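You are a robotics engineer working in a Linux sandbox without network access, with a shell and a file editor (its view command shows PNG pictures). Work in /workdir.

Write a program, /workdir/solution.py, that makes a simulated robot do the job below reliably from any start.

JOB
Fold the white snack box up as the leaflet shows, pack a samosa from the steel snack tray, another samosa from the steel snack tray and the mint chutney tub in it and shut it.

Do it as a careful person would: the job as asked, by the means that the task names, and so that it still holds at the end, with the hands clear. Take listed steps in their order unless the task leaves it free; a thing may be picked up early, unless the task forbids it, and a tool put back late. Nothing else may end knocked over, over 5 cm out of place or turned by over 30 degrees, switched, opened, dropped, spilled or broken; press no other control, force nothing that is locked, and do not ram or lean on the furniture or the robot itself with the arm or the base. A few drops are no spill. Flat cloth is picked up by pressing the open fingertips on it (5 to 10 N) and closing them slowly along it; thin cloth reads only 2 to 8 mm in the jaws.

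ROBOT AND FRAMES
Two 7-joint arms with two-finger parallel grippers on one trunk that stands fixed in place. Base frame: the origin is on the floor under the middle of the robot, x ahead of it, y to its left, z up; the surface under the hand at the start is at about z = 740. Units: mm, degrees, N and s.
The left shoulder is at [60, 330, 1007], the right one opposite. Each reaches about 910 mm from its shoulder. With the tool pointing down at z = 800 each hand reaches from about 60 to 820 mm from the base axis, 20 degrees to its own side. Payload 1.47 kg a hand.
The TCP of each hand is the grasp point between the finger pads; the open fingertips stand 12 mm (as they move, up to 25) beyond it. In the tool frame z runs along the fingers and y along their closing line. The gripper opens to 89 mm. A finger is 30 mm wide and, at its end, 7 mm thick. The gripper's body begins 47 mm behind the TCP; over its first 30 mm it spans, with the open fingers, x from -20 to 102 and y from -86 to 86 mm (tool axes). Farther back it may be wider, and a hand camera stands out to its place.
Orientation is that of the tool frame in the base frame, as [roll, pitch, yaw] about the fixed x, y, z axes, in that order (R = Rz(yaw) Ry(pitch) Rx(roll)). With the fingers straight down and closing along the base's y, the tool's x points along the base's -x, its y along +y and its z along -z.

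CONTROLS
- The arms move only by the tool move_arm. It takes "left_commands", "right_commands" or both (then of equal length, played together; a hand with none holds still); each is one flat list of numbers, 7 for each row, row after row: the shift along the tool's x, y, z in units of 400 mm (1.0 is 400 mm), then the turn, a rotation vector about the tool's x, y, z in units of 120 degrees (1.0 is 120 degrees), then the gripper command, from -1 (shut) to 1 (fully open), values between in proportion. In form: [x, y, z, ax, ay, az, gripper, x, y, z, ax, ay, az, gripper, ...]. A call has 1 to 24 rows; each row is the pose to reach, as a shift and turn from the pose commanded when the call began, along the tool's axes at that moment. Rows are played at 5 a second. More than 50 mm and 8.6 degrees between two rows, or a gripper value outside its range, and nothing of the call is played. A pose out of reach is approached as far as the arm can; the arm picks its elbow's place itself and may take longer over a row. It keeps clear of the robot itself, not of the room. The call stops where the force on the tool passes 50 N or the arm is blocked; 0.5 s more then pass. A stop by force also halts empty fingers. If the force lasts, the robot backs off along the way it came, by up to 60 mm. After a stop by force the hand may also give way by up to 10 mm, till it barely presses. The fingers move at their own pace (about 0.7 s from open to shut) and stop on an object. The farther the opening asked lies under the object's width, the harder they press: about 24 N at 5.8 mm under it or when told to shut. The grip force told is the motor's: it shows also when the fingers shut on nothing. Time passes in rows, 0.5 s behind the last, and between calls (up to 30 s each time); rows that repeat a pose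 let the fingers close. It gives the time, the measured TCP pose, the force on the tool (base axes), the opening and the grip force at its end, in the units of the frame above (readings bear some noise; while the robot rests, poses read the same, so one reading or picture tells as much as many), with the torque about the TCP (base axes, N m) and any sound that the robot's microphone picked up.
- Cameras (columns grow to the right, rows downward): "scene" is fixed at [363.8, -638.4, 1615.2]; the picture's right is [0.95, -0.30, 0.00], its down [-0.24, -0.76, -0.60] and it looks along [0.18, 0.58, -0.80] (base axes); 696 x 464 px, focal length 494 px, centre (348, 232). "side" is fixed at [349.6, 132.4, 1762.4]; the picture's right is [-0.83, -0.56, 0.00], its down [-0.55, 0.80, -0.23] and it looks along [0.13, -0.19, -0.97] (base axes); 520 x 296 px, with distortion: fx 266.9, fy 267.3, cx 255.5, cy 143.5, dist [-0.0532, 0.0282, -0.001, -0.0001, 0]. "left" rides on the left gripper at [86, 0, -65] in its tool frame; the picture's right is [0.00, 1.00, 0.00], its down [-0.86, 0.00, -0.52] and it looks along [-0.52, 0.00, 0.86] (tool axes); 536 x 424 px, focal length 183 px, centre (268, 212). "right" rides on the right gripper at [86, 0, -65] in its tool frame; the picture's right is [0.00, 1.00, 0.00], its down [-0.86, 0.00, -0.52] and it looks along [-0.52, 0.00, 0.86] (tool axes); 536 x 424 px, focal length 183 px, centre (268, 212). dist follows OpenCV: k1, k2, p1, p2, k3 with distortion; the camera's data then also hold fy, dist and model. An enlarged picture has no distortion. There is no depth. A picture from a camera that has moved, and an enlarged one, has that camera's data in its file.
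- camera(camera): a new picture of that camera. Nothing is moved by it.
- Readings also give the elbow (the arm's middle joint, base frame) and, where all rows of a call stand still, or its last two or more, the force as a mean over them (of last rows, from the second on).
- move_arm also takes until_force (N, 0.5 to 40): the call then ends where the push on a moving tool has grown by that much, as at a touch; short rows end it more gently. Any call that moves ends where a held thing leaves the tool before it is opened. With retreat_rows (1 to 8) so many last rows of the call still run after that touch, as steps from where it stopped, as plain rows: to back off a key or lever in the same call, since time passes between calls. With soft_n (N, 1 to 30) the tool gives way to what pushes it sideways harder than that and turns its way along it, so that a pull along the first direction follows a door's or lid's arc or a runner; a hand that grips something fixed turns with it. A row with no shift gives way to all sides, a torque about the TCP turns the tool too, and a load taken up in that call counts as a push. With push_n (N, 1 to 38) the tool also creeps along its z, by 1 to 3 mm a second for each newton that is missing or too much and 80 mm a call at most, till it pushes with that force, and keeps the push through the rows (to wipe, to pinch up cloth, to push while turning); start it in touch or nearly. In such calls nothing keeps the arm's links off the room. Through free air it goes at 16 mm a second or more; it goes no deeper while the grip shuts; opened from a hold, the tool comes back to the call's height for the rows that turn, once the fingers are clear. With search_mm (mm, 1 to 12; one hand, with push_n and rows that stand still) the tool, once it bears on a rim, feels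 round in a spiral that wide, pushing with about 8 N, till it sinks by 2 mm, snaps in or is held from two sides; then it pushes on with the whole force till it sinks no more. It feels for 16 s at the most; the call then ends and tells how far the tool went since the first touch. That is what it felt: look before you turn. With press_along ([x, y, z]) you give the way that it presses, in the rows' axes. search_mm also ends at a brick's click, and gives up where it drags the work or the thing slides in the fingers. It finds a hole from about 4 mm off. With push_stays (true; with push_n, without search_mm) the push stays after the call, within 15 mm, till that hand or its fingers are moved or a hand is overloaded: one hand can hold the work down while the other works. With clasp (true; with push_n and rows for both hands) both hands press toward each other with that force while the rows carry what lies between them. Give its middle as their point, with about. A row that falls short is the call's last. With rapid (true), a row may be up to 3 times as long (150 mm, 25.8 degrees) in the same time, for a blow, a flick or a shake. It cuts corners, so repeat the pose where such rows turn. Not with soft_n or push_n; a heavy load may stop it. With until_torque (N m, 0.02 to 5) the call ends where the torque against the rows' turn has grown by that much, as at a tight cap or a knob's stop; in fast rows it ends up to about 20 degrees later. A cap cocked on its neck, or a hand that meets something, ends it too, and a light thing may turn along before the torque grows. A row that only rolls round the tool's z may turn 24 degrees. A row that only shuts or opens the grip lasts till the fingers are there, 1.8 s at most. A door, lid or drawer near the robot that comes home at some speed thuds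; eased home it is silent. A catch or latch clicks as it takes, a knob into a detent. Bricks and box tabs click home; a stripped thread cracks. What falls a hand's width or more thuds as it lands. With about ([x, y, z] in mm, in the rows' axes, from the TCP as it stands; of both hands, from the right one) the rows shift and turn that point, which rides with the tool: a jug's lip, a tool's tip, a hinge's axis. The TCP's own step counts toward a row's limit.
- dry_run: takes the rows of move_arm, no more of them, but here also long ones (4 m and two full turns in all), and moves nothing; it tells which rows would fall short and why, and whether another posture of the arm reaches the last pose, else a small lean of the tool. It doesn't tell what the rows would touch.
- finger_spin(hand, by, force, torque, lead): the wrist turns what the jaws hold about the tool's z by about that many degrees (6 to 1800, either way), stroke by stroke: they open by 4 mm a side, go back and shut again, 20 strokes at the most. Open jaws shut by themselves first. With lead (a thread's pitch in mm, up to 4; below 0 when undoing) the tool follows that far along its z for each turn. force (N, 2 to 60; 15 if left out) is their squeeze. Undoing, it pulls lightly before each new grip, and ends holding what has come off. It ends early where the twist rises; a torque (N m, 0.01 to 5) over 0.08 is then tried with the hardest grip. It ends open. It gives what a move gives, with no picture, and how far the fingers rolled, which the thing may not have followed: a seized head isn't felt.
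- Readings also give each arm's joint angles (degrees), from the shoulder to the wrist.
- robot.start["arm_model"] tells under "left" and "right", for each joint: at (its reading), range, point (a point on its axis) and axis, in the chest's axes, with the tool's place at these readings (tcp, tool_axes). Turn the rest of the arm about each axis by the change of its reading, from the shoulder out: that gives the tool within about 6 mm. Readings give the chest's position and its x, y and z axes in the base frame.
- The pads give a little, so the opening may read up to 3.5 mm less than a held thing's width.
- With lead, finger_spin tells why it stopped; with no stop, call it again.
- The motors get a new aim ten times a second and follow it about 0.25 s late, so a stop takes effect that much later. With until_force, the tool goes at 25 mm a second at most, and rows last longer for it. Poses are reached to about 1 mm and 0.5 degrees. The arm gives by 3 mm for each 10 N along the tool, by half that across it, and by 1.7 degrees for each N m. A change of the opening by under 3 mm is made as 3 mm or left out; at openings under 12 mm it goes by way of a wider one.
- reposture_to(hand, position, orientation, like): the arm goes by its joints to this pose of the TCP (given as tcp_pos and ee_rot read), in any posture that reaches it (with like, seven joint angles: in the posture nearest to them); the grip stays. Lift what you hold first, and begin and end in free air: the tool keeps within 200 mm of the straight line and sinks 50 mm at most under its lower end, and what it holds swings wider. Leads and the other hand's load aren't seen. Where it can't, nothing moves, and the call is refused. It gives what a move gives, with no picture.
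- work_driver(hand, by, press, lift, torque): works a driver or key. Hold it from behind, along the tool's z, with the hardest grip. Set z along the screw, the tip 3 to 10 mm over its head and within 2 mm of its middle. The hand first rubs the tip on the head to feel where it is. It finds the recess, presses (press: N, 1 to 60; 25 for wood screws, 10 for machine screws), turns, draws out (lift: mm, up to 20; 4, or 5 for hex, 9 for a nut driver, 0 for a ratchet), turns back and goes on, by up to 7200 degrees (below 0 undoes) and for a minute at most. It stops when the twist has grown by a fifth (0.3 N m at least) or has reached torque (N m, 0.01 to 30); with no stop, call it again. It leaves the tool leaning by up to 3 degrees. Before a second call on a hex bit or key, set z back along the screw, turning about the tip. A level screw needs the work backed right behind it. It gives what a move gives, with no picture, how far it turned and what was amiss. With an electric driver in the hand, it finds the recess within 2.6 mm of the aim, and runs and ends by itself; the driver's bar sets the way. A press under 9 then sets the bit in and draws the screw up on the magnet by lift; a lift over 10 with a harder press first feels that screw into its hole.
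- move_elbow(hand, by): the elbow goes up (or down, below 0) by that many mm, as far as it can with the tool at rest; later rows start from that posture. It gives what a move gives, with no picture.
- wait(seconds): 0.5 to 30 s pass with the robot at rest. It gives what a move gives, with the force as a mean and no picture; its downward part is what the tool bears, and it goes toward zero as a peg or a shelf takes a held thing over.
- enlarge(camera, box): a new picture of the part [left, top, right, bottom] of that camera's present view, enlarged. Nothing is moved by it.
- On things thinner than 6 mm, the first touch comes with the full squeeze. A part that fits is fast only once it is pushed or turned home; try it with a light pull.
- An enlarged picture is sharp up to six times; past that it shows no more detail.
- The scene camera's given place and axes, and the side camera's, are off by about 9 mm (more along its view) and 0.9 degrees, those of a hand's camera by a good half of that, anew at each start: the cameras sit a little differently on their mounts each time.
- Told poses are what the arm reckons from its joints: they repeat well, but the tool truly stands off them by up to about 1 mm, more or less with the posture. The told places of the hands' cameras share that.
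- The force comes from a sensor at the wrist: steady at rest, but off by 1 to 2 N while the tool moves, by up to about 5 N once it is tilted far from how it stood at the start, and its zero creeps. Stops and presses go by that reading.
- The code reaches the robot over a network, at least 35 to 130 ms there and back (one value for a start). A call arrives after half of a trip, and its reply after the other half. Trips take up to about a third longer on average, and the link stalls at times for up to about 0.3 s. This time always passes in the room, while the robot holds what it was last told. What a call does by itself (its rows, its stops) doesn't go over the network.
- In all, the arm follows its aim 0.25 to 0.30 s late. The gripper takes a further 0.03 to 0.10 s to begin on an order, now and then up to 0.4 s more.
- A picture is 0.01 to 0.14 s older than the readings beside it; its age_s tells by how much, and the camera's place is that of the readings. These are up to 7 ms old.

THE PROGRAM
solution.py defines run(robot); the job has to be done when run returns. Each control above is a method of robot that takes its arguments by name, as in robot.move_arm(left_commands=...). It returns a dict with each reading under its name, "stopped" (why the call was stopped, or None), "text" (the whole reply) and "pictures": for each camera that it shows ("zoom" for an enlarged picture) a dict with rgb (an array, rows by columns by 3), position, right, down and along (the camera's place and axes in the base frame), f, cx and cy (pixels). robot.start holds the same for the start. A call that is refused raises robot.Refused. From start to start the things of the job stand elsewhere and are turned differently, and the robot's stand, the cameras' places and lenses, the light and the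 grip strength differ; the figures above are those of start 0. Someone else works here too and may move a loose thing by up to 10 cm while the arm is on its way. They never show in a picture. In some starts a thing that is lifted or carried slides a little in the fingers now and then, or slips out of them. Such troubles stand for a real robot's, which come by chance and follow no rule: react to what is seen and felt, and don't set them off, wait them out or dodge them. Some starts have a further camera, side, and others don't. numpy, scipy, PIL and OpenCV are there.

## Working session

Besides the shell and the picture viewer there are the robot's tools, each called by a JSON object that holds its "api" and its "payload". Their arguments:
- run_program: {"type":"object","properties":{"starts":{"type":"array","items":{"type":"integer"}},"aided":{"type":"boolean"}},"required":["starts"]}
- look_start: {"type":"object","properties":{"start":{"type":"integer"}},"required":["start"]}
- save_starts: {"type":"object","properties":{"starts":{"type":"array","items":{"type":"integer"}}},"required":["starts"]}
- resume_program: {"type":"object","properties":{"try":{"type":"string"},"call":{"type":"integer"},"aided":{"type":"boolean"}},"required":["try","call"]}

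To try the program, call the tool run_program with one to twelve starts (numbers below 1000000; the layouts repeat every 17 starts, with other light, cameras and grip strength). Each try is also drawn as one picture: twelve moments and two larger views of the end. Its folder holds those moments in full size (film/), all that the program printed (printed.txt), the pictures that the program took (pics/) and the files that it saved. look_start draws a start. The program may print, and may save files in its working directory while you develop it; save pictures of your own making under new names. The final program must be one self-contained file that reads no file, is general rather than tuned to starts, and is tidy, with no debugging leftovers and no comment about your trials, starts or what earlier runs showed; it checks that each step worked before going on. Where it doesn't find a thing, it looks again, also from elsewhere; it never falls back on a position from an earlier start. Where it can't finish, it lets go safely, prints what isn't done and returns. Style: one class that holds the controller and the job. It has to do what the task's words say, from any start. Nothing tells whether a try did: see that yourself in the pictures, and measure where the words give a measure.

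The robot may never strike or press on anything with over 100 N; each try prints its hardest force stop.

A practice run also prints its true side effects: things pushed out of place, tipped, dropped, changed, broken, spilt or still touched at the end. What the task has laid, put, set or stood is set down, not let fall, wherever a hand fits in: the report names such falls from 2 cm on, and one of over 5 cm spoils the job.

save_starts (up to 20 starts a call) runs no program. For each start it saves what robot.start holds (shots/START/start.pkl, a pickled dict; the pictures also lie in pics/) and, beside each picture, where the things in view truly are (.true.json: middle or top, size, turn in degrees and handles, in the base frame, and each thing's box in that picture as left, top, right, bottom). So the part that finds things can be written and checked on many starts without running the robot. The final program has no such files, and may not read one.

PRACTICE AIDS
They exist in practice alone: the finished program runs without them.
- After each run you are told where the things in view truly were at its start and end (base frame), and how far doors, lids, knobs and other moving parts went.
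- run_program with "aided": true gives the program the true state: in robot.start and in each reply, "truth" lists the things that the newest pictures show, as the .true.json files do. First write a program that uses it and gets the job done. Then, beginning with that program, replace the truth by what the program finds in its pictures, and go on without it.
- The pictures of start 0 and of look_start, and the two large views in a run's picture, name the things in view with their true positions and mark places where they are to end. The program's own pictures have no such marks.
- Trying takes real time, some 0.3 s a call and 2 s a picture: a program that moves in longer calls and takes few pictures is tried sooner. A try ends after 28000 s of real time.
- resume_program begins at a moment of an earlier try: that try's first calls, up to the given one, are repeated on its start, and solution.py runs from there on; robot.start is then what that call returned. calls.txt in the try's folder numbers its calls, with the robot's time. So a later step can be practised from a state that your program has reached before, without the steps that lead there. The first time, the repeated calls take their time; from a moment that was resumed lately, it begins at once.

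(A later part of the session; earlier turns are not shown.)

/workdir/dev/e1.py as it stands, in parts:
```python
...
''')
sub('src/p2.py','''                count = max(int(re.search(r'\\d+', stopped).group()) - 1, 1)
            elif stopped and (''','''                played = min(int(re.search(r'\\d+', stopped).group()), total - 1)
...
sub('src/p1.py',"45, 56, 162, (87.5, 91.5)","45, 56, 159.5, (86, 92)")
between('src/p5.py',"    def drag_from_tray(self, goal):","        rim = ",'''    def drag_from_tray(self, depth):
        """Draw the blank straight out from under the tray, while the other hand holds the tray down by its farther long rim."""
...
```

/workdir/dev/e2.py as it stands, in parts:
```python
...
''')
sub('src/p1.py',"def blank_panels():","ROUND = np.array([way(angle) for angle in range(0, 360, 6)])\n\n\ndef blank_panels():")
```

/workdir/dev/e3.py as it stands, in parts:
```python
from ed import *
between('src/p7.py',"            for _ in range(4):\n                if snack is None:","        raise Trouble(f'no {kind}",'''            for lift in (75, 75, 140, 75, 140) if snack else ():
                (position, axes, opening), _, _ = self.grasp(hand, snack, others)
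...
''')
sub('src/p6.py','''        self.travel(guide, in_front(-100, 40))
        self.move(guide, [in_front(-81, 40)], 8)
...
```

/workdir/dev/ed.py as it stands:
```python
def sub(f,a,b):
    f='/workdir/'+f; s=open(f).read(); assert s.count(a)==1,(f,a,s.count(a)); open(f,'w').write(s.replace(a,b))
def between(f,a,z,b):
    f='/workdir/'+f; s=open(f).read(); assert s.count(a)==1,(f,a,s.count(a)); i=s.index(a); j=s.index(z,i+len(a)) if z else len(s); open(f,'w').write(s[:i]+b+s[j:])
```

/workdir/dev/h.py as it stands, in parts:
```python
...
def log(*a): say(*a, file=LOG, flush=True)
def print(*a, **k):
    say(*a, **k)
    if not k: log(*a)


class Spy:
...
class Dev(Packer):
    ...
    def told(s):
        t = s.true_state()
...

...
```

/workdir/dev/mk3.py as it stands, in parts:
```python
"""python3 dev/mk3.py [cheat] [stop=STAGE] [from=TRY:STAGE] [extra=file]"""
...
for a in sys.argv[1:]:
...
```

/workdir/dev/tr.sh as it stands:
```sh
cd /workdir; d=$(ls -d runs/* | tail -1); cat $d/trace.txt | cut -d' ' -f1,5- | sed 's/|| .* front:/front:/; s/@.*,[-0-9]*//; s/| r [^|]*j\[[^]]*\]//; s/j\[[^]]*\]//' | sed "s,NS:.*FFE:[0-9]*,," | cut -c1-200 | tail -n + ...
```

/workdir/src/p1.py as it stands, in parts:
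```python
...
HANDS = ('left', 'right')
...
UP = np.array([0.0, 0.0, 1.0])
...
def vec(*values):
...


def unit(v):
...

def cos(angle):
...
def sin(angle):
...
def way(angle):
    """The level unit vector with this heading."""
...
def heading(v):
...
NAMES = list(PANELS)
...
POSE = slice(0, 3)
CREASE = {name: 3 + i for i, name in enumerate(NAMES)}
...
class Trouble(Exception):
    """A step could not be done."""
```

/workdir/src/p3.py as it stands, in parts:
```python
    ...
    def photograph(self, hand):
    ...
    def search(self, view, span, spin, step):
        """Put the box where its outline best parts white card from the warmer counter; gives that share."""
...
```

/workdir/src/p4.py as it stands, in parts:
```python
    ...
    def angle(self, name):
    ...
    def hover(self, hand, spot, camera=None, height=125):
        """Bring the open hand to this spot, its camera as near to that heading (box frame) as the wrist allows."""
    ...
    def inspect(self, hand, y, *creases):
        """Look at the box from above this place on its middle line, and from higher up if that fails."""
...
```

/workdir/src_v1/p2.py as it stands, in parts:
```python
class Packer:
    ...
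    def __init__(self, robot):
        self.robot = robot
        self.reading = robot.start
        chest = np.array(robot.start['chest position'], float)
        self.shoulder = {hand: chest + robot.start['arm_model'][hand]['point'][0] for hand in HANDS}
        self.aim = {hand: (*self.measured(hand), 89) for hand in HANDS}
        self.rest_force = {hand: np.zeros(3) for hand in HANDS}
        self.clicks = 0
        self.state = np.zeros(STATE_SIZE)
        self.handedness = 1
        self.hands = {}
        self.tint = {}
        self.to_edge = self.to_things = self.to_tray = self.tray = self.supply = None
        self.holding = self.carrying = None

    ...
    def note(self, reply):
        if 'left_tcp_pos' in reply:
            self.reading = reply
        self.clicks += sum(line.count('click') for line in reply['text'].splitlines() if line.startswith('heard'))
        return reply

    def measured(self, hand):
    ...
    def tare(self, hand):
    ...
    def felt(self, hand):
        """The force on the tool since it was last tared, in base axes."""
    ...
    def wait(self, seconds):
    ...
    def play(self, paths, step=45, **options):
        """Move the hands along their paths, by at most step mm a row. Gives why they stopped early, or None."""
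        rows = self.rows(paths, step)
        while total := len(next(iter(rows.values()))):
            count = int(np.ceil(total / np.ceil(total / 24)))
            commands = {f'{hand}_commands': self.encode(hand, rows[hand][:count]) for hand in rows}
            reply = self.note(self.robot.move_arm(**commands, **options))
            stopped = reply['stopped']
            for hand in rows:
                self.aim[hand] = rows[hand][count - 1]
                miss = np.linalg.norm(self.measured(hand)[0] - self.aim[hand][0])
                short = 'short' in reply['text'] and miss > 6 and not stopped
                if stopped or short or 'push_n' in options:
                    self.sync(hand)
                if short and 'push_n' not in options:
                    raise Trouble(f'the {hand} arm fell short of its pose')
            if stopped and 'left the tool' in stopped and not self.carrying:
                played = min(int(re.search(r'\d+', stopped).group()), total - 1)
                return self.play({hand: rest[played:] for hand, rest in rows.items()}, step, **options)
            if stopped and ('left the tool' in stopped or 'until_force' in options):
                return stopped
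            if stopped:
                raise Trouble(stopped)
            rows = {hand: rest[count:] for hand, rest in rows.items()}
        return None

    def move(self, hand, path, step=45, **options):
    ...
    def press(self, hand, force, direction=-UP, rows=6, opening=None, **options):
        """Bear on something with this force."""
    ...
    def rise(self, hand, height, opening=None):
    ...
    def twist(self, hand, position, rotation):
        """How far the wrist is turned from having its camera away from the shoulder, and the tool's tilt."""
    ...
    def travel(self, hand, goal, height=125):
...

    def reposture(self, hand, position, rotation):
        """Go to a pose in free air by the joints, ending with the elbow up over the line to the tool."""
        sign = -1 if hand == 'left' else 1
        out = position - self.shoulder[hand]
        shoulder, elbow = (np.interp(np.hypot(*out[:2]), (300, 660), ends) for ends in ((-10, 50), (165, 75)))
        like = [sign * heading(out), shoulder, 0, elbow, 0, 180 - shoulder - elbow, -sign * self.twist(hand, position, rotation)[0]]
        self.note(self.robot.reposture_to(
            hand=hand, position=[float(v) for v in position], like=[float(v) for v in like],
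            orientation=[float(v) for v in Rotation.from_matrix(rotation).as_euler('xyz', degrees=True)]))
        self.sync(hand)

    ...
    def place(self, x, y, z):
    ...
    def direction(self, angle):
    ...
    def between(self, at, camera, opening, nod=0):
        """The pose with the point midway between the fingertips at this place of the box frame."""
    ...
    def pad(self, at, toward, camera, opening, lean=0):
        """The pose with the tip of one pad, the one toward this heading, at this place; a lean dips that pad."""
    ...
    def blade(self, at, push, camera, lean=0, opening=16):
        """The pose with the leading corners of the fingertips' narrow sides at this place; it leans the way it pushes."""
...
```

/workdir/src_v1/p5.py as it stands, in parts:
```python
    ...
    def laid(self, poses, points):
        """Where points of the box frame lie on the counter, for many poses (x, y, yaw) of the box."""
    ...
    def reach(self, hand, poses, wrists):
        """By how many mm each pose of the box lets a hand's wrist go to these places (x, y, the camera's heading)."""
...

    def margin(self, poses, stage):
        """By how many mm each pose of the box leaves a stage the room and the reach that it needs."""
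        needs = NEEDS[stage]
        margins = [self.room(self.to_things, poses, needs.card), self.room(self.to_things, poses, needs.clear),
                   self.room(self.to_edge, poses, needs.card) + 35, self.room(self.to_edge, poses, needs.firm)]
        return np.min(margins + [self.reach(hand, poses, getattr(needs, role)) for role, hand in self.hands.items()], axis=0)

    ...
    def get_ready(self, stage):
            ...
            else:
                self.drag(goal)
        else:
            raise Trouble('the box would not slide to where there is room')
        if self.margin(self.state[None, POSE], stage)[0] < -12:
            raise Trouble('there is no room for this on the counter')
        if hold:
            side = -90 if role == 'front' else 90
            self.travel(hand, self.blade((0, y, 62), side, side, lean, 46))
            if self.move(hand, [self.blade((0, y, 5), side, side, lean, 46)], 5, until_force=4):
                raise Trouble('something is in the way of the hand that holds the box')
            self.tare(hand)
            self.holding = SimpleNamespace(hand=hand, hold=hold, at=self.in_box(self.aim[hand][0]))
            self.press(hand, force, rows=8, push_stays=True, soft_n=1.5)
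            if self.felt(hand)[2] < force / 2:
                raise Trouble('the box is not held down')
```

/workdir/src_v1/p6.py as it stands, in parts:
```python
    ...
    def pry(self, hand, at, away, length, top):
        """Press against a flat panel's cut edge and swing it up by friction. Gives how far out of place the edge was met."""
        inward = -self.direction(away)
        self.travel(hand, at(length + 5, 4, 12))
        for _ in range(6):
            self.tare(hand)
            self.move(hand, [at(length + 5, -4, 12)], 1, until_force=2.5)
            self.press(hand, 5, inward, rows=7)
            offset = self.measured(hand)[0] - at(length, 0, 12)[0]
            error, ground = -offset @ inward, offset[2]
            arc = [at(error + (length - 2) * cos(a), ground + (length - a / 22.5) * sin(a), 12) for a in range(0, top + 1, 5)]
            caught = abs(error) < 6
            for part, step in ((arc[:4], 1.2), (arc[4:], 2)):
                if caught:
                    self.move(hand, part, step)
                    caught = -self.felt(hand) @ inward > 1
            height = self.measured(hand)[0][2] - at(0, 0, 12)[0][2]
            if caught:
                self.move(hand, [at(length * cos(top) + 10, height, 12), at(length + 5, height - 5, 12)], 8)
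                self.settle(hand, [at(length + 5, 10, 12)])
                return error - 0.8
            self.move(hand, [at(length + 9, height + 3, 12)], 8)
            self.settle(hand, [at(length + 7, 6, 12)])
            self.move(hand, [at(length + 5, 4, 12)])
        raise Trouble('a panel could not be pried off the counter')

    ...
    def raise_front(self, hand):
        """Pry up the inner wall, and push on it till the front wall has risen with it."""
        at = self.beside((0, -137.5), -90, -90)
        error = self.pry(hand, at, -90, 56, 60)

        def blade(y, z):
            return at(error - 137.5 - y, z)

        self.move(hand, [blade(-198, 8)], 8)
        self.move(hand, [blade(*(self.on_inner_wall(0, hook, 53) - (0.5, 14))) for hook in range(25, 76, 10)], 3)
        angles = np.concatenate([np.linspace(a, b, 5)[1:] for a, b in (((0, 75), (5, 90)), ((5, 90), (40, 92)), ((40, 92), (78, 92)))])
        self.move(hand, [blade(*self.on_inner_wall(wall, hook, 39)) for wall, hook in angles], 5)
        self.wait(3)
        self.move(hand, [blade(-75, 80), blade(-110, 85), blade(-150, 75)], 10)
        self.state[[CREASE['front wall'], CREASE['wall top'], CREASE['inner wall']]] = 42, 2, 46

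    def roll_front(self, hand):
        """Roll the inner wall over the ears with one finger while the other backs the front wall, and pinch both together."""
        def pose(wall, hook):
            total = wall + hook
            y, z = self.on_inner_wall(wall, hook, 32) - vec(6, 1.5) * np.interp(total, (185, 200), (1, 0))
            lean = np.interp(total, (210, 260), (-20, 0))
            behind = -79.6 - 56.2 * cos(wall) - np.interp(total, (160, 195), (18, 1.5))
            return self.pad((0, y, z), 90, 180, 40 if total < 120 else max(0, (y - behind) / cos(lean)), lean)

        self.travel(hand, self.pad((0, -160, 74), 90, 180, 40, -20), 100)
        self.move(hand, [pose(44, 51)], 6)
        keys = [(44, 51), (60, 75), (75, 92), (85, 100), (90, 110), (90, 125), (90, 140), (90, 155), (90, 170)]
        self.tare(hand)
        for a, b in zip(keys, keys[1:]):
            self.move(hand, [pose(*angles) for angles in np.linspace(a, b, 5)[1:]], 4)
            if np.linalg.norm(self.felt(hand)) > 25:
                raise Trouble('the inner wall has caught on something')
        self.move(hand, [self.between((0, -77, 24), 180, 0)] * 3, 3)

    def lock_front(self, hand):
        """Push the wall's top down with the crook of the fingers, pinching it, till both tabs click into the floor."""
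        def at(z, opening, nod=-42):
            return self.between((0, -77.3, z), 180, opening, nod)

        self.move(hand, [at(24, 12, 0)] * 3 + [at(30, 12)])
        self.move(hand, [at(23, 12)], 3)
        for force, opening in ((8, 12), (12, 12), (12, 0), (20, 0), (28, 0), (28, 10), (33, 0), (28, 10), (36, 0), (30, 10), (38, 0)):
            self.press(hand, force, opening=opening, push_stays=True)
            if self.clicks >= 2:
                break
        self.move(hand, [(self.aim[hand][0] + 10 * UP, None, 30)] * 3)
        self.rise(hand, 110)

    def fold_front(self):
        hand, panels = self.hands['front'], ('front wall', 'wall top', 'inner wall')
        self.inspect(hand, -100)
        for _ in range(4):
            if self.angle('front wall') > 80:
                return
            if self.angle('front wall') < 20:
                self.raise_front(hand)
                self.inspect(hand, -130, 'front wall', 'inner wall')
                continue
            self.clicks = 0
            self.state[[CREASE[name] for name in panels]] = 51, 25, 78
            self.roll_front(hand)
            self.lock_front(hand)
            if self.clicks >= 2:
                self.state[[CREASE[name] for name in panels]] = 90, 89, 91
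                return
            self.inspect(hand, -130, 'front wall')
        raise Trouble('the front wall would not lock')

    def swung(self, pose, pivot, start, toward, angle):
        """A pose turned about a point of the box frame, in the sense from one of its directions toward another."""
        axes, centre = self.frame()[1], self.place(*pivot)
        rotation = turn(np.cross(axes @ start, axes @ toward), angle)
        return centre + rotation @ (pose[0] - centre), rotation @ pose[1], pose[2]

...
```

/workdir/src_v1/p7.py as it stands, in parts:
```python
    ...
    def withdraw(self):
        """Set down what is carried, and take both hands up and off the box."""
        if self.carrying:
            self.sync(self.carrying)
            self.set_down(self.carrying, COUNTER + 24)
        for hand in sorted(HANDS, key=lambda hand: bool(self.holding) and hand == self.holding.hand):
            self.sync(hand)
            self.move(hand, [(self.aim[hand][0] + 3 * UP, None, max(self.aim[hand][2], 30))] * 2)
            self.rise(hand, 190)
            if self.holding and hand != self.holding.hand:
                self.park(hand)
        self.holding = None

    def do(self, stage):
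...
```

```bash
cd /workdir; python3 - <<'E'
import sys; sys.path.insert(0,'dev')
from ed import *
between('src/p6.py','    def lock_front(self, hand):','        self.move(hand, [(self.aim[hand][0] + 10 * UP','''    def lock_front(self, hand):
        """Push the wall's top down with the crook of the fingers till both tabs click into the floor.

        The hand leans, so that the inner pad guides the wall; a pinch under little load draws tabs that miss over their slots.
        """
        def at(z, nod=-42):
            return self.swung(self.between((0, -78.5, z), 180, 12, nod), (0, -78.5, z + 40), UP, way(90), 7)

        self.move(hand, [self.between((0, -77, 24), 180, 12)] * 3 + [at(30)])
        self.move(hand, [at(23)], 3)
        for force, opening in ((8, 12), (18, 12), (28, 12), (8, 0), (30, 12), (5, 0), (34, 12), (3, 0), (38, 12)):
            self.press(hand, force, opening=opening, push_stays=True)
            if self.clicks >= 2:
                break
''')
sub('src/p6.py',"""        def at(z, nod=-42):
            return self.swung(self.between((0, -78.5, z), 180, 12, nod),""","""        def at(z):
            return self.swung(self.between((0, -78.5, z), 180, 12, -42),""")
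sub('src/p2.py',"        self.clicks = 0\n","        self.clicks = 0\n        self.arms_met = False\n")
sub('src/p2.py',"        return reply\n","        self.arms_met |= 'meet the other arm' in reply['text']\n        return reply\n")
between('src/p2.py','    def reposture(','        self.note(self.robot.reposture_to(','''    def reposture(self, hand, position, rotation, swivel=0):
        """Go to a pose in free air by the joints, ending with the elbow up over the line to the tool, or swivelled out from there."""
        sign = -1 if hand == 'left' else 1
        out = position - self.shoulder[hand]
        shoulder, elbow = (np.interp(np.hypot(*out[:2]), (300, 660), ends) for ends in ((-10, 50), (165, 75)))
        like = vec(sign * heading(out), shoulder, 0, elbow, 0, 180 - shoulder - elbow, -sign * self.twist(hand, position, rotation)[0])
        like += swivel * vec(-0.85, 0, 1, 0, -0.9, 0, 0.55)
''')
sub('src/p5.py','''    def margin(self, poses, stage):''','''    def elbow_room(self, poses):
        """By how many mm the wrist that pries up the near side clears the forearm of the hand that holds the floor."""
        holding, prying = self.laid(poses, vec([0, -55], [116, 5])).transpose(1, 0, 2)
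        forearm = unit(self.shoulder[self.hands['front']][:2] - holding)
        along = np.sum((prying - holding) * forearm, axis=1, keepdims=True).clip(0)
        return np.linalg.norm(prying - holding - forearm * along, axis=1) - 110

    def margin(self, poses, stage):''')
sub('src/p5.py',"""        return np.min(margins + [self.reach(""","""        if stage == 'sides':
            margins.append(self.elbow_room(poses))
        return np.min(margins + [self.reach(""")
sub('src/p5.py',"""            self.travel(hand, self.blade((0, y, 62), side, side, lean, 46))
""","""            if self.arms_met:
                self.travel(hand, self.blade((0, y, 150), side, side, lean, 46))
                self.reposture(hand, *self.aim[hand][:2], swivel=35)
            self.travel(hand, self.blade((0, y, 62), side, side, lean, 46))
""")
sub('src/p7.py',"""            self.rise(hand, 190)
            if self.holding and""","""            try:
                self.rise(hand, 190)
            except Trouble:
                self.play({either: [(self.aim[either][0] + 150 * UP, None, None)] for either in HANDS})
            if self.holding and""")
sub('src/p7.py','''take both hands up and off the box."""''','''take both hands up and off the box; together, if one is in the other's way."""''')
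E
cat > dev/q5.py <<'E'
def run(robot):
    spy = Spy(robot); b = Dev(spy); spy.owner = b
    b.handedness = 1; b.hands = {'front': 'left', 'lid': 'right'}
    b.state[POSE] = 412.7, -180.2, 181.8
    for n in NAMES:
        if n.endswith((' ear', ' side')): b.state[CREASE[n]] = 89
    b.aim['right'] = (*b.measured('right'), 46)
    b.state[[CREASE[n] for n in ('front wall', 'wall top', 'inner wall')]] = 51, 25, 78
    b.roll_front('left'); b.lock_front('left'); print(b.clicks)
E
python3 dev/mk3.py extra=q5.py
```

```text
(no output)
```

{"api": "resume_program", "payload": {"try": "075_start106", "call": 177, "aided": true}}

```text
start 106: the program ran to its end; ended at 445 s after 26 calls; force stops 0; side effects: snack box is still touched; picture: runs/085_start106/film.png
truly, at the start (base frame, mm): white snack box middle [408.0, -214.0, 741.0], turned -175.0 degrees; samosa middle [552.0, 200.0, 754.0], turned 127.0 degrees; white snack box inside top [408.0, -216.0, 742.0], turned -175.0 degrees; samosa middle [632.0, 175.0, 754.0], turned 77.0 degrees; mint chutney tub middle [472.0, 237.0, 756.0], turned 69.0 degrees; white snack box left back ear middle [541.0, -309.0, 741.0], turned to 0.0 degrees (shut 90.0, open 0.0); snack box leaflet middle [717.0, -186.0, 873.0], turned -102.0 degrees; white snack box left side middle [532.0, -203.0, 741.0], turned to 0.0 degrees (shut 90.0, open 0.0); steel snack tray middle [556.0, 205.0, 746.0], turned 69.0 degrees; white snack box left lid wing middle [542.0, -418.0, 741.0], turned to 0.0 degrees (shut 90.0, open 0.0); white snack box back wall middle [418.0, -322.0, 741.0], turned to -0.0 degrees (shut 90.0, open 0.0); white snack box lid middle [428.0, -425.0, 741.0], turned to 0.0 degrees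 (shut 90.0, open 0.0); white snack box left front ear middle [521.0, -97.0, 741.0], turned to -0.0 degrees (shut 90.0, open 0.0); white snack box front wall middle [398.0, -107.0, 741.0], turned to -0.0 degrees (shut 90.0, open 0.0); white snack box lid flap middle [438.0, -525.0, 741.0], turned to -0.0 degrees (shut 90.0, open 0.0); white snack box right back ear middle [295.0, -332.0, 741.0], turned to 0.0 degrees (shut 90.0, open 0.0)
truly, at the end (base frame, mm): white snack box middle [411.0, -178.0, 741.0], turned -177.0 degrees; samosa middle [552.0, 200.0, 754.0], turned 127.0 degrees; white snack box inside top [411.0, -180.0, 742.0], turned -177.0 degrees; samosa middle [632.0, 175.0, 754.0], turned 77.0 degrees; mint chutney tub middle [472.0, 237.0, 756.0], turned 69.0 degrees; white snack box wall top middle [407.0, -101.0, 797.0], turned to 85.3 degrees (shut 90.0, open 0.0); white snack box back wall middle [415.0, -286.0, 741.0], turned to 0.3 degrees (shut 90.0, open 0.0); white snack box left back ear middle [480.0, -253.0, 768.0], turned to 88.7 degrees (shut 90.0, open 0.0); white snack box right back ear middle [348.0, -259.0, 769.0], turned to 88.5 degrees (shut 90.0, open 0.0); white snack box inner wall middle [407.0, -104.0, 770.0], turned to 93.9 degrees (shut 90.0, open 0.0); white snack box front wall middle [407.0, -99.0, 769.0], turned to 89.5 degrees (shut 90.0, open 0.0); white snack box left side middle [506.0, -174.0, 769.0], turned to 91.1 degrees (shut 90.0, open 0.0); white snack box right side middle [315.0, -183.0, 769.0], turned to 90.3 degrees (shut 90.0, open 0.0); white snack box lid middle [420.0, -390.0, 741.0], turned to -0.3 degrees (shut 90.0, open 0.0); white snack box left lid wing middle [535.0, -389.0, 741.0], turned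 to 0.1 degrees (shut 90.0, open 0.0); white snack box right lid wing middle [306.0, -399.0, 741.0], turned to 0.1 degrees (shut 90.0, open 0.0)
truly, parts that move: white snack box left back ear turns from 90 (shut) to 0 (open) degrees: 0 at the start, 0 to 88.8 on the way, 88.7 at the end; white snack box left side turns from 90 (shut) to 0 (open) degrees: 0 at the start, 0 to 91.3 on the way, 91.1 at the end; white snack box left lid wing turns from 90 (shut) to 0 (open) degrees: 0 at the start, 0 to 0.1 on the way, 0.1 at the end; white snack box back wall turns from 90 (shut) to 0 (open) degrees: -0 at the start, -0 to 0.3 on the way, 0.3 at the end; white snack box lid turns from 90 (shut) to 0 (open) degrees: 0 at the start, -0.3 to 0 on the way, -0.3 at the end; white snack box left front ear turns from 90 (shut) to 0 (open) degrees: -0 at the start, -0 to 90.9 on the way, 88.5 at the end; white snack box front wall turns from 90 (shut) to 0 (open) degrees: -0 at the start, -0 to 90.5 on the way, 89.5 at the end; white snack box lid flap turns from 90 (shut) to 0 (open) degrees: -0 at the start, -0 to -0 on the way, -0 at the end
2
```

```bash
sh /workdir/dev/tr.sh 1 | head -40
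```

```text
1 | l [   1.  -179.6   67. ] F[ 0.6  0.7 -0.4] w40.4/0   || front:52 top:38 inn:76  
2 | l [   0.2 -146.    67.7] F[ 0.4  0.3 -0.5] w40.4/0   || front:52 top:38 inn:76  
3 | l [   0.3 -110.3   69.6] F[0.3 0.5 0. ] w34.4/0   || front:52 top:38 inn:76  
4 | l [  0.1 -89.9  59.6] F[ 0.4  0.7 -0.3] w41.2/0   || front:52 top:38 inn:76  
5 | l [ -0.2 -74.1  55. ] F[ 0.5 -0.8  3.7] w38.4/0   || front:81 top:53 inn:60  
6 | l [ -0.2 -67.1  46.5] F[ 2.7 -4.8  3.7] w41.2/3   || front:90 top:55 inn:60  
7 | l [ -1.  -66.4  40.6] F[ 0.9 -2.2  4.8] w36.0/2   || front:90 top:49 inn:76  
8 | l [ -0.9 -71.8  35.4] F[ 1.5 -7.1  6.5] w31.6/5   || front:90 top:51 inn:98  
9 | l [ -1.3 -75.   33.4] F[ 3.7 -8.  10.6] w30.0/9   || front:90 top:54 inn:107  
10 | l [ -1.5 -77.8  31.9] F[ 3.2 -7.5 11.9] w30.8/11   || front:90 top:57 inn:112  
11 | l [ -1.4 -78.1  29.9] F[ 3.6 -6.2 12.1] w31.6/10   || front:90 top:57 inn:113  
12 | l [ -4.8 -76.9  42.5] F[-8.6  8.1 17.6] w31.6/10   || front:89 top:75 inn:93  
13 | l [ -5.8 -77.5  40.7] F[-6.9  3.9 28.1] w32.4/10   || front:89 top:85 inn:84  
14 | l [ -1.8 -78.   41. ] F[-5.6  7.7  8.8] w32.8/10   || front:89 top:85 inn:85  
15 | l [ -1.9 -78.1  40.6] F[-3.4  4.  17.4] w32.8/10   || front:89 top:85 inn:85  
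16 | l [ -4.5 -76.9  35.4] F[-6.4  4.5 24. ] w33.6/8   || front:89 top:84 inn:86  
17 | l [ -1.9 -79.1  35.6] F[-5.4  6.7  8. ] w33.6/8   || front:89 top:78 inn:94  
18 | l [ -4.4 -78.2  30.7] F[-3.7  1.2 29.2] w34.8/6   || front:89 top:78 inn:95  
19 | l [ -2.1 -81.3  32.2] F[-5.   3.4  5.6] w30.0/6   || front:90 top:74 inn:106  
20 | l [ -1.6 -79.1  31. ] F[ 2.6 -0.4  3. ] w30.0/6   || front:90 top:86 inn:93   click STOP stopped in row 1 (left hand): the held thing left the tool; the commanded pose is now the measured one
21 | l [ -2.  -79.   31.4] F[-0.6 -0.1  0.9] w30.0/6   || front:90 top:86 inn:94   STOP stopped in row 2 (left hand): the held thing left the tool; the commanded pose is now the measured one
22 | l [ -1.4 -78.3  31.6] F[-0.1 -0.1  0.9] w30.0/6   || front:90 top:85 inn:94   STOP stopped in row 3 (left hand): the held thing left the tool; the commanded pose is now the measured one
23 | l [ -1.6 -77.9  31.4] F[ 3.8  0.4 11.6] w30.0/6   || front:90 top:85 inn:94  
24 | l [ -1.7 -79.8  36.5] F[ 1.4 -0.2  4.4] w36.4/1   || front:90 top:85 inn:94  
25 | l [ -2.6 -80.7  85. ] F[ 0.1  0.4 -0.5] w30.8/1   || front:90 top:85 inn:94  
26 | l [ -1.6 -78.1  92.1] F[-0.2  0.5 -0.3] w30.0/0   || front:90 top:85 inn:94  
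```

```bash
cd /workdir; ls runs/085_start106/film; sed -n 8,13p runs/085_start106/trace.txt | cut -c1-330
```

```text
00_347s.png
01_347s.png
02_366s.png
03_366s.png
04_386s.png
05_386s.png
06_410s.png
07_410s.png
08_437s.png
09_437s.png
10_445s.png
11_445s.png
8 398s roll_front move_arm | l [ -0.9 -71.8  35.4] F[ 1.5 -7.1  6.5] w31.6/5 j[-29.  25.] | r [ 0.5 55.4  1.2] F[ 0.5  2.2 23.5] w48.8/7 j[ 17. 106.] || front:90 top:51 inn:98 NS:90 NBE:89 NFE:89 FS:91 FBE:89 FFE:89 @413,-180,182
9 400s roll_front move_arm | l [ -1.3 -75.   33.4] F[ 3.7 -8.  10.6] w30.0/9 j[-31.  31.] | r [ 0.5 55.5  1.2] F[ 0.6  2.5 23.3] w48.8/7 j[ 17. 106.] || front:90 top:54 inn:107 NS:90 NBE:89 NFE:89 FS:91 FBE:89 FFE:89 @413,-181,182
10 401s roll_front move_arm | l [ -1.5 -77.8  31.9] F[ 3.2 -7.5 11.9] w30.8/11 j[-35.  35.] | r [ 0.5 55.6  1.2] F[ 0.6  2.4 23.5] w48.8/6 j[ 17. 106.] || front:90 top:57 inn:112 NS:90 NBE:89 NFE:89 FS:91 FBE:89 FFE:89 @413,-181,182
11 403s roll_front move_arm | l [ -1.4 -78.1  29.9] F[ 3.6 -6.2 12.1] w31.6/10 j[-35.  35.] | r [ 0.5 55.6  1.2] F[ 0.3  2.6 23.6] w48.8/6 j[ 17. 106.] || front:90 top:57 inn:113 NS:90 NBE:89 NFE:89 FS:91 FBE:89 FFE:89 @413,-181,182
12 410s lock_front move_arm | l [ -4.8 -76.9  42.5] F[-8.6  8.1 17.6] w31.6/10 j[-62.  70.] | r [ 0.7 55.3  1.2] F[ 1.   1.8 23.7] w48.8/6 j[ 17. 106.] || front:89 top:75 inn:93 NS:90 NBE:89 NFE:89 FS:91 FBE:89 FFE:89 @412,-180,182
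13 411s lock_front move_arm | l [ -5.8 -77.5  40.7] F[-6.9  3.9 28.1] w32.4/10 j[-62.  70.] | r [ 0.8 55.2  1.2] F[ 1.   1.9 23.3] w48.8/6 j[ 17. 106.] || front:89 top:85 inn:84 NS:90 NBE:89 NFE:89 FS:91 FBE:89 FFE:89 @412,-180,182
```

View /workdir/runs/085_start106/film.png

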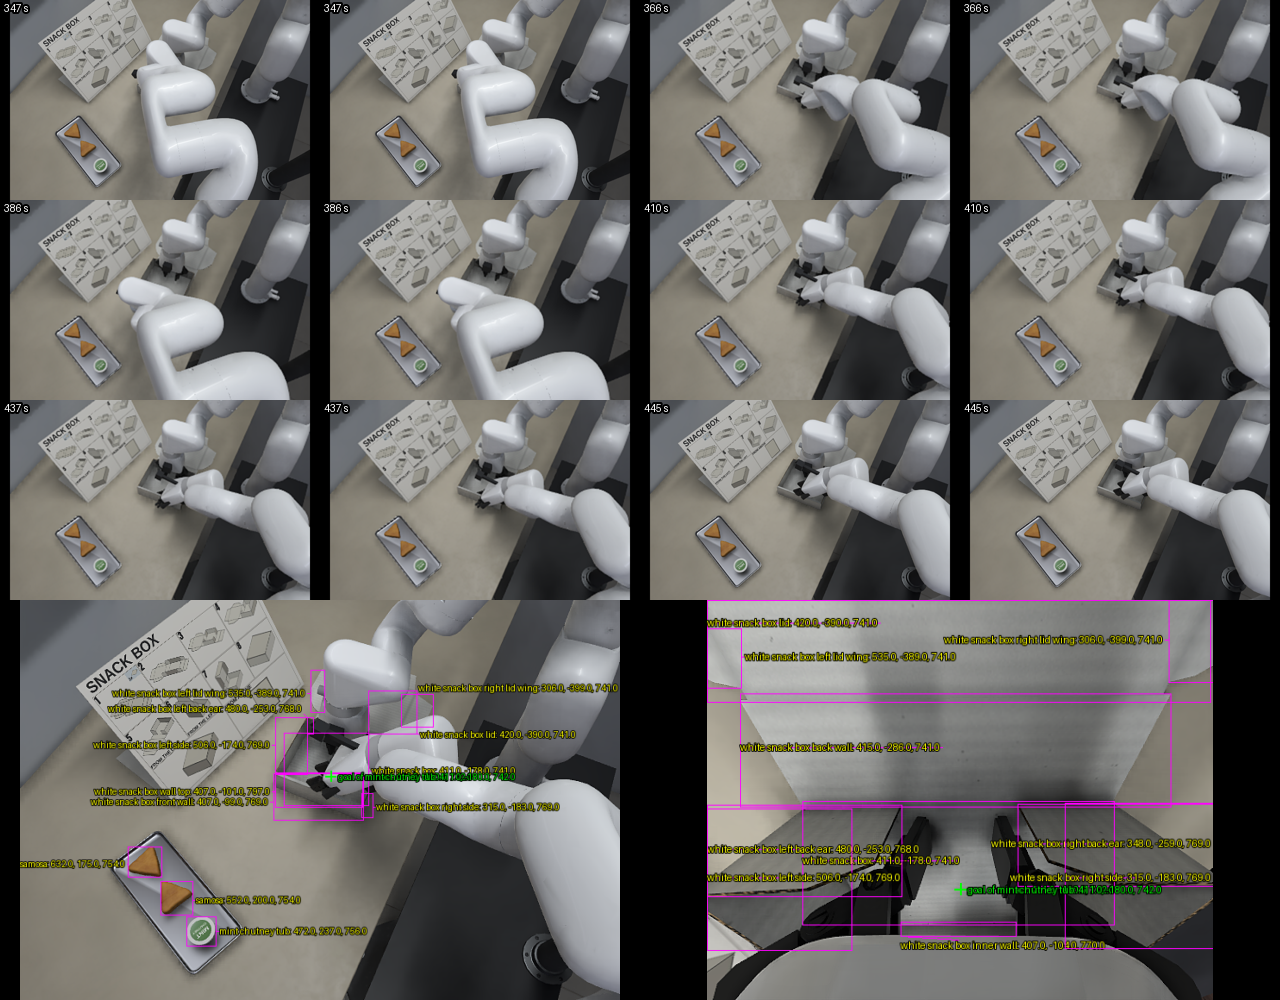

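```bash
cd /workdir; python3 - <<'E'
import sys; sys.path.insert(0,'dev')
from ed import *
between('src/p6.py','''        self.travel(hand, self.pad((0, -160, 74), 90, 180, 40, -20), 100)''','''        self.tare(hand)
        for a, b in zip(keys''','''        hooked = self.angle('wall top') + self.angle('inner wall')
        keys = [(44, 51), (60, 75), (75, 92), (85, 100), (90, 110), (90, 125), (90, 140), (90, 155), (90, 170)]
        keys = [(wall, max(hook, hooked * (hooked > 70))) for wall, hook in keys]
        first = pose(*keys[0])
        self.travel(hand, (first[0] - 33 * (self.direction(90) * sin(sum(keys[0])) + UP * cos(sum(keys[0]))), *first[1:]), 100)
        self.move(hand, [first], 6)
        self.state[FRONT] = 52, 44, 70
''')
between('src/p6.py','    def fold_front(self):','    def swung(','''    def fold_front(self):
        hand = self.hands['front']
        self.inspect(hand, -100)
        for _ in range(5):
            if self.angle('front wall') > 80:
                return
            if self.angle('front wall') < 20:
                self.raise_front(hand)
            else:
                self.clicks = 0
                self.roll_front(hand)
                self.lock_front(hand)
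                if self.clicks >= 2:
                    self.state[FRONT] = 90, 89, 91
                    return
            self.inspect(hand, -130, 'front wall', 'inner wall')
        raise Trouble('the front wall would not lock')

''')
sub('src/p6.py',"self.state[[CREASE['front wall'], CREASE['wall top'], CREASE['inner wall']]] = 42, 2, 46","self.state[FRONT] = 42, 2, 46")
sub('src/p1.py',"LID = [","FRONT = [CREASE['front wall'], CREASE['wall top'], CREASE['inner wall']]\nLID = [")
sub('src/p2.py',"""        rows = self.rows(paths, step)
        while""","""        rows, resumes = self.rows(paths, step), 12
        while""")
sub('src/p2.py',"""and not self.carrying:
                played = min(int(re.search(r'\\d+', stopped).group()), total - 1)
                return self.play({hand: rest[played:] for hand, rest in rows.items()}, step, **options)
""","""and not self.carrying and resumes:
                played = min(int(re.search(r'\\d+', stopped).group()), total - 1)
                rows, resumes = self.rows({hand: rest[played:] for hand, rest in rows.items()}, step), resumes - 1
                continue
""")
E
sed -i 's/= 51, 25, 78/= 52, 44, 70/' dev/q5.py; python3 dev/mk3.py extra=q5.py
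```

```text
(no output)
```

{"api": "resume_program", "payload": {"try": "075_start106", "call": 177, "aided": true}}

```text
start 106: the program crashed; ended at 396 s after 8 calls; force stops 0; side effects: snack box is still touched; snack box front is still touched; snack box inner is still touched; picture: runs/086_start106/film.png
truly, at the start (base frame, mm): white snack box middle [408.0, -214.0, 741.0], turned -175.0 degrees; samosa middle [552.0, 200.0, 754.0], turned 127.0 degrees; white snack box inside top [408.0, -216.0, 742.0], turned -175.0 degrees; samosa middle [632.0, 175.0, 754.0], turned 77.0 degrees; mint chutney tub middle [472.0, 237.0, 756.0], turned 69.0 degrees; white snack box left back ear middle [541.0, -309.0, 741.0], turned to 0.0 degrees (shut 90.0, open 0.0); snack box leaflet middle [717.0, -186.0, 873.0], turned -102.0 degrees; white snack box left side middle [532.0, -203.0, 741.0], turned to 0.0 degrees (shut 90.0, open 0.0); steel snack tray middle [556.0, 205.0, 746.0], turned 69.0 degrees; white snack box left lid wing middle [542.0, -418.0, 741.0], turned to 0.0 degrees (shut 90.0, open 0.0); white snack box back wall middle [418.0, -322.0, 741.0], turned to -0.0 degrees (shut 90.0, open 0.0); white snack box lid middle [428.0, -425.0, 741.0], turned to 0.0 degrees (shut 90.0, open 0.0); white snack box left front ear middle [521.0, -97.0, 741.0], turned to -0.0 degrees (shut 90.0, open 0.0); white snack box front wall middle [398.0, -107.0, 741.0], turned to -0.0 degrees (shut 90.0, open 0.0); white snack box lid flap middle [438.0, -525.0, 741.0], turned to -0.0 degrees (shut 90.0, open 0.0); white snack box right back ear middle [295.0, -332.0, 741.0], turned to 0.0 degrees (shut 90.0, open 0.0)
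truly, at the end (base frame, mm): white snack box middle [413.0, -180.0, 741.0], turned -178.0 degrees; samosa middle [552.0, 200.0, 754.0], turned 127.0 degrees; white snack box inside top [413.0, -182.0, 742.0], turned -178.0 degrees; samosa middle [632.0, 175.0, 754.0], turned 77.0 degrees; mint chutney tub middle [472.0, 237.0, 756.0], turned 69.0 degrees; white snack box wall top middle [410.0, -101.0, 799.0], turned to 14.1 degrees (shut 90.0, open 0.0); white snack box inner wall middle [411.0, -128.0, 795.0], turned to 90.2 degrees (shut 90.0, open 0.0); white snack box front wall middle [410.0, -101.0, 769.0], turned to 89.6 degrees (shut 90.0, open 0.0); white snack box back wall middle [416.0, -288.0, 741.0], turned to 0.3 degrees (shut 90.0, open 0.0); white snack box left back ear middle [481.0, -256.0, 768.0], turned to 88.8 degrees (shut 90.0, open 0.0); white snack box right back ear middle [348.0, -260.0, 768.0], turned to 88.6 degrees (shut 90.0, open 0.0); white snack box right front ear middle [344.0, -105.0, 769.0], turned to 89.6 degrees (shut 90.0, open 0.0); white snack box left front ear middle [482.0, -118.0, 768.0], turned to 124.6 degrees (shut 90.0, open 0.0); white snack box left side middle [508.0, -178.0, 769.0], turned to 91.5 degrees (shut 90.0, open 0.0); white snack box right side middle [317.0, -183.0, 769.0], turned to 90.4 degrees (shut 90.0, open 0.0); white snack box lid middle [419.0, -392.0, 741.0], turned to -0.2 degrees (shut 90.0, open 0.0)
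truly, parts that move: white snack box left back ear turns from 90 (shut) to 0 (open) degrees: 0 at the start, 0 to 88.8 on the way, 88.8 at the end; white snack box left side turns from 90 (shut) to 0 (open) degrees: 0 at the start, 0 to 91.5 on the way, 91.5 at the end; white snack box left lid wing turns from 90 (shut) to 0 (open) degrees: 0 at the start, 0 to 0 on the way, 0 at the end; white snack box back wall turns from 90 (shut) to 0 (open) degrees: -0 at the start, -0 to 0.3 on the way, 0.3 at the end; white snack box lid turns from 90 (shut) to 0 (open) degrees: 0 at the start, -0.2 to 0 on the way, -0.2 at the end; white snack box left front ear turns from 90 (shut) to 0 (open) degrees: -0 at the start, -0 to 124.6 on the way, 124.6 at the end; white snack box front wall turns from 90 (shut) to 0 (open) degrees: -0 at the start, -0 to 89.6 on the way, 89.6 at the end; white snack box lid flap turns from 90 (shut) to 0 (open) degrees: -0 at the start, -0 to -0 on the way, -0 at the end
Traceback (most recent call last):
  File "solution.py", line 1584, in run
    b.roll_front('left'); b.lock_front('left'); print(b.clicks)
    ~~~~~~~~~~~~^^^^^^^^
  File "solution.py", line 1146, in roll_front
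    raise Trouble('the inner wall has caught on something')
<run_path>.Trouble: the inner wall has caught on something
```

```bash
sh /workdir/dev/tr.sh 1 | head -40
```

```text
1 | l [  -0.1 -130.7   79.3] F[ 0.6  0.6 -0.3] w43.6/0   || front:52 top:38 inn:76  
2 | l [   0.3 -118.2   47.9] F[ 0.4  0.4 -0.2] w43.6/0   || front:52 top:38 inn:76  
3 | l [   0.5 -100.5   50.3] F[ 0.4  0.4 -0.6] w40.4/0   || front:52 top:39 inn:76  
4 | l [ -0.  -82.1  49.3] F[ 1.1 -1.1  3. ] w34.8/0   || front:68 top:38 inn:76  
5 | l [  0.  -69.4  47.8] F[ 1.  -2.   5.9] w36.0/3   || front:81 top:36 inn:73  
6 | l [  0.  -64.9  47. ] F[ 2.9 -3.9  9. ] w37.2/4   || front:86 top:33 inn:72  
7 | l [ -0.1 -63.9  46.9] F[ 3.9 -4.6 14.7] w36.8/8   || front:88 top:29 inn:76  
8 | l [ -0.3 -63.   48. ] F[ 7.3 -4.2 23.7] w35.2/17   || front:90 top:14 inn:90  
```

```bash
cd /workdir; python3 - <<'E'
import sys; sys.path.insert(0,'dev')
from ed import *
sub('src/p6.py',"keys = [(wall, max(hook, hooked * (hooked > 70))) for wall, hook in keys]","keys = [(wall, max(hook, min(hooked, 170 - wall) * (hooked > 70))) for wall, hook in keys]")
E
python3 dev/mk3.py extra=q5.py; sed -i 's/ | sed "s,NS:.\*FFE:\[0-9\]\*,,"//' dev/tr.sh; cat dev/tr.sh
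```

```text
cd /workdir; d=$(ls -d runs/* | tail -1); cat $d/trace.txt | cut -d' ' -f1,5- | sed 's/|| .* front:/front:/; s/@.*,[-0-9]*//; s/| r [^|]*j\[[^]]*\]//; s/j\[[^]]*\]//' | cut -c1-200 | tail -n +${1:-3}
```

{"api": "resume_program", "payload": {"try": "075_start106", "call": 177, "aided": true}}

```text
start 106: the program ran to its end; ended at 413 s after 18 calls; force stops 0; side effects: snack box is still touched; picture: runs/087_start106/film.png
truly, at the start (base frame, mm): white snack box middle [408.0, -214.0, 741.0], turned -175.0 degrees; samosa middle [552.0, 200.0, 754.0], turned 127.0 degrees; white snack box inside top [408.0, -216.0, 742.0], turned -175.0 degrees; samosa middle [632.0, 175.0, 754.0], turned 77.0 degrees; mint chutney tub middle [472.0, 237.0, 756.0], turned 69.0 degrees; white snack box left back ear middle [541.0, -309.0, 741.0], turned to 0.0 degrees (shut 90.0, open 0.0); snack box leaflet middle [717.0, -186.0, 873.0], turned -102.0 degrees; white snack box left side middle [532.0, -203.0, 741.0], turned to 0.0 degrees (shut 90.0, open 0.0); steel snack tray middle [556.0, 205.0, 746.0], turned 69.0 degrees; white snack box left lid wing middle [542.0, -418.0, 741.0], turned to 0.0 degrees (shut 90.0, open 0.0); white snack box back wall middle [418.0, -322.0, 741.0], turned to -0.0 degrees (shut 90.0, open 0.0); white snack box lid middle [428.0, -425.0, 741.0], turned to 0.0 degrees (shut 90.0, open 0.0); white snack box left front ear middle [521.0, -97.0, 741.0], turned to -0.0 degrees (shut 90.0, open 0.0); white snack box front wall middle [398.0, -107.0, 741.0], turned to -0.0 degrees (shut 90.0, open 0.0); white snack box lid flap middle [438.0, -525.0, 741.0], turned to -0.0 degrees (shut 90.0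, open 0.0); white snack box right back ear middle [295.0, -332.0, 741.0], turned to 0.0 degrees (shut 90.0, open 0.0)
truly, at the end (base frame, mm): white snack box middle [413.0, -180.0, 741.0], turned -178.0 degrees; samosa middle [552.0, 200.0, 754.0], turned 127.0 degrees; white snack box inside top [413.0, -181.0, 742.0], turned -178.0 degrees; samosa middle [632.0, 175.0, 754.0], turned 77.0 degrees; mint chutney tub middle [472.0, 237.0, 756.0], turned 69.0 degrees; white snack box wall top middle [410.0, -102.0, 797.0], turned to 87.3 degrees (shut 90.0, open 0.0); white snack box back wall middle [416.0, -288.0, 741.0], turned to 0.3 degrees (shut 90.0, open 0.0); white snack box right back ear middle [348.0, -260.0, 768.0], turned to 88.6 degrees (shut 90.0, open 0.0); white snack box left back ear middle [482.0, -256.0, 769.0], turned to 88.7 degrees (shut 90.0, open 0.0); white snack box inner wall middle [411.0, -105.0, 770.0], turned to 91.9 degrees (shut 90.0, open 0.0); white snack box front wall middle [410.0, -100.0, 769.0], turned to 89.5 degrees (shut 90.0, open 0.0); white snack box right side middle [317.0, -183.0, 769.0], turned to 90.3 degrees (shut 90.0, open 0.0); white snack box left side middle [509.0, -177.0, 769.0], turned to 89.7 degrees (shut 90.0, open 0.0); white snack box lid middle [419.0, -392.0, 741.0], turned to -0.2 degrees (shut 90.0, open 0.0); white snack box left lid wing middle [533.0, -392.0, 741.0], turned to 0.1 degrees (shut 90.0, open 0.0); white snack box right lid wing middle [304.0, -399.0, 741.0], turned to 0.1 degrees (shut 90.0, open 0.0)
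truly, parts that move: white snack box left back ear turns from 90 (shut) to 0 (open) degrees: 0 at the start, 0 to 88.8 on the way, 88.7 at the end; white snack box left side turns from 90 (shut) to 0 (open) degrees: 0 at the start, 0 to 89.7 on the way, 89.7 at the end; white snack box left lid wing turns from 90 (shut) to 0 (open) degrees: 0 at the start, 0 to 0.1 on the way, 0.1 at the end; white snack box back wall turns from 90 (shut) to 0 (open) degrees: -0 at the start, -0 to 0.3 on the way, 0.3 at the end; white snack box lid turns from 90 (shut) to 0 (open) degrees: 0 at the start, -0.2 to 0 on the way, -0.2 at the end; white snack box left front ear turns from 90 (shut) to 0 (open) degrees: -0 at the start, -0 to 89.9 on the way, 89.6 at the end; white snack box front wall turns from 90 (shut) to 0 (open) degrees: -0 at the start, -0 to 90.3 on the way, 89.5 at the end; white snack box lid flap turns from 90 (shut) to 0 (open) degrees: -0 at the start, -0 to -0 on the way, -0 at the end
2
```

```bash
sh /workdir/dev/tr.sh 1 | sed 's/NS:[0-9]* NBE:[0-9]*//; s/FS:[0-9]* FBE:[0-9]*//' | head -40
```

```text
1 | l [  -0.1 -130.7   79.3] F[ 0.6  0.6 -0.3] w43.6/0   || front:52 top:38 inn:76  NFE:89  FFE:88 
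2 | l [   0.3 -118.2   47.9] F[ 0.4  0.4 -0.2] w43.6/0   || front:52 top:38 inn:76  NFE:89  FFE:88 
3 | l [   0.4 -102.2   52.2] F[ 0.6  0.3 -0.7] w40.4/0   || front:52 top:38 inn:76  NFE:89  FFE:88 
4 | l [  0.  -88.8  57.6] F[ 0.6 -0.3  0.5] w40.8/0   || front:59 top:39 inn:76  NFE:89  FFE:88 
5 | l [  0.3 -74.6  51.2] F[ 0.1 -0.4 -0.2] w35.2/1   || front:76 top:39 inn:76  NFE:89  FFE:89 
6 | l [  0.6 -64.5  44.5] F[ 0.6 -0.9  0.6] w35.2/1   || front:88 top:39 inn:76  NFE:90  FFE:90 
7 | l [  0.3 -66.4  37. ] F[ 1.  -1.1 -0.3] w32.8/1   || front:86 top:44 inn:81  NFE:90  FFE:89 
8 | l [  0.2 -67.9  32.2] F[ 0.3 -0.3  0.7] w28.0/1   || front:87 top:48 inn:90  NFE:90  FFE:90 
9 | l [ -0.1 -71.8  27.9] F[0.9 1.1 0.3] w19.2/0   || front:88 top:53 inn:103  NFE:90  FFE:90 
10 | l [ -0.1 -75.5  24.8] F[-0.1  1.4 -0.3] w12.8/1   || front:90 top:56 inn:115  NFE:90  FFE:90 
11 | l [ -0.1 -77.2  24.7] F[0.2 0.5 2.3] w6.4/20   || front:90 top:58 inn:122  NFE:90  FFE:90 
12 | l [  1.7 -79.9  30.5] F[ 0.3  5.3 -0.7] w13.6/2   || front:90 top:60 inn:120  NFE:90  FFE:90 
13 | l [  1.3 -79.8  25.3] F[0.3 4.6 2.7] w13.2/1   || front:90 top:61 inn:119  NFE:90  FFE:90 
14 | l [  1.1 -80.1  18.4] F[1.1 4.2 4.3] w13.2/2   || front:90 top:62 inn:118  NFE:90  FFE:90 
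15 | l [  1.8 -79.4  14.6] F[ 4.2  0.6 17.6] w12.4/0   || front:90 top:89 inn:92  NFE:90  FFE:90  click
16 | l [  1.3 -82.8  16.8] F[0.7 3.2 1.9] w30.4/0   || front:90 top:87 inn:92  NFE:90  FFE:90 
17 | l [  1.9 -83.   82.4] F[ 0.2  0.4 -0.3] w30.4/0   || front:90 top:87 inn:92  NFE:90  FFE:90 
18 | l [  2.4 -79.7  91.1] F[ 0.   0.5 -0.4] w30.4/0   || front:90 top:87 inn:92  NFE:90  FFE:90 
```

```bash
cd /workdir; python3 - <<'E'
import sys; sys.path.insert(0,'dev')
from ed import *
sub('src/p6.py',"""            if self.clicks >= 2:
                break
""","""            if self.clicks >= 2 and force > 20:
                break
""")
E
ls -d runs/074*; grep -h "^==" runs/074_start25/log.txt | cut -c1-60; grep "raise_back" runs/074_start25/trace.txt | cut -d' ' -f1,2,5- | sed 's/| l [^|]*j\[[^]]*\]//; s/j\[[^]]*\]//; s/front:.*inn:[0-9]*//; s/NS:.*NFE:[0-9]*//; s/FS:[0-9]*//;s/FBE.*FFE:[0-9]*//' | cut -c1-170
cat > dev/q6.py <<'E'
def pack(s):
    s.arms_met = False
    hand = s.hands['front']
    def see(tag):
        s.photograph(s.hands['lid']); t = s.robot.truth
        log(tag, s.told(), 'tilt', t['white snack box'].get('tilt'), t['white snack box']['centre'], 'F', s.felt(hand))
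    s.hover(s.hands['lid'], s.place(0, 330, 230), 90)
    see('start')
    s.travel(hand, s.blade((0, 152, 70), -90, -90, 20, 46), 130)
    s.tare(hand)
    for z in (45, 35, 25, 15, 8, 4):
        s.move(hand, [s.blade((0, 152, z), -90, -90, 20, 46)], 4); see(z)
    s.press(hand, 30, rows=8, push_stays=True, soft_n=1.5); see('pressed')
    for k in range(2):
        s.wait(30); see('held')
    s.rise(hand, 125); see('released'); s.wait(20); see('later')
    raise SystemExit
Dev.pack = pack
Dev.arms_met = False
E
python3 dev/mk3.py from=074_start25:packing extra=q6.py
```

```text
runs/074_start52
runs/074_start54
runs/074_start56
runs/074_start57
runs/074_start59
runs/074_start60
runs/074_start62
runs/074_start65grep: runs/074_start25/log.txt: No such file or directory
grep: runs/074_start25/trace.txt: No such file or directory
Traceback (most recent call last):
  File "/workdir/dev/mk3.py", line 11, in <module>
    ck=pickle.load(open(f'{d}/ck_{st}.pkl','rb'))
                   ~~~~^^^^^^^^^^^^^^^^^^^^^^^^^
FileNotFoundError: [Errno 2] No such file or directory: '/workdir/runs/074_start25/ck_packing.pkl'
```

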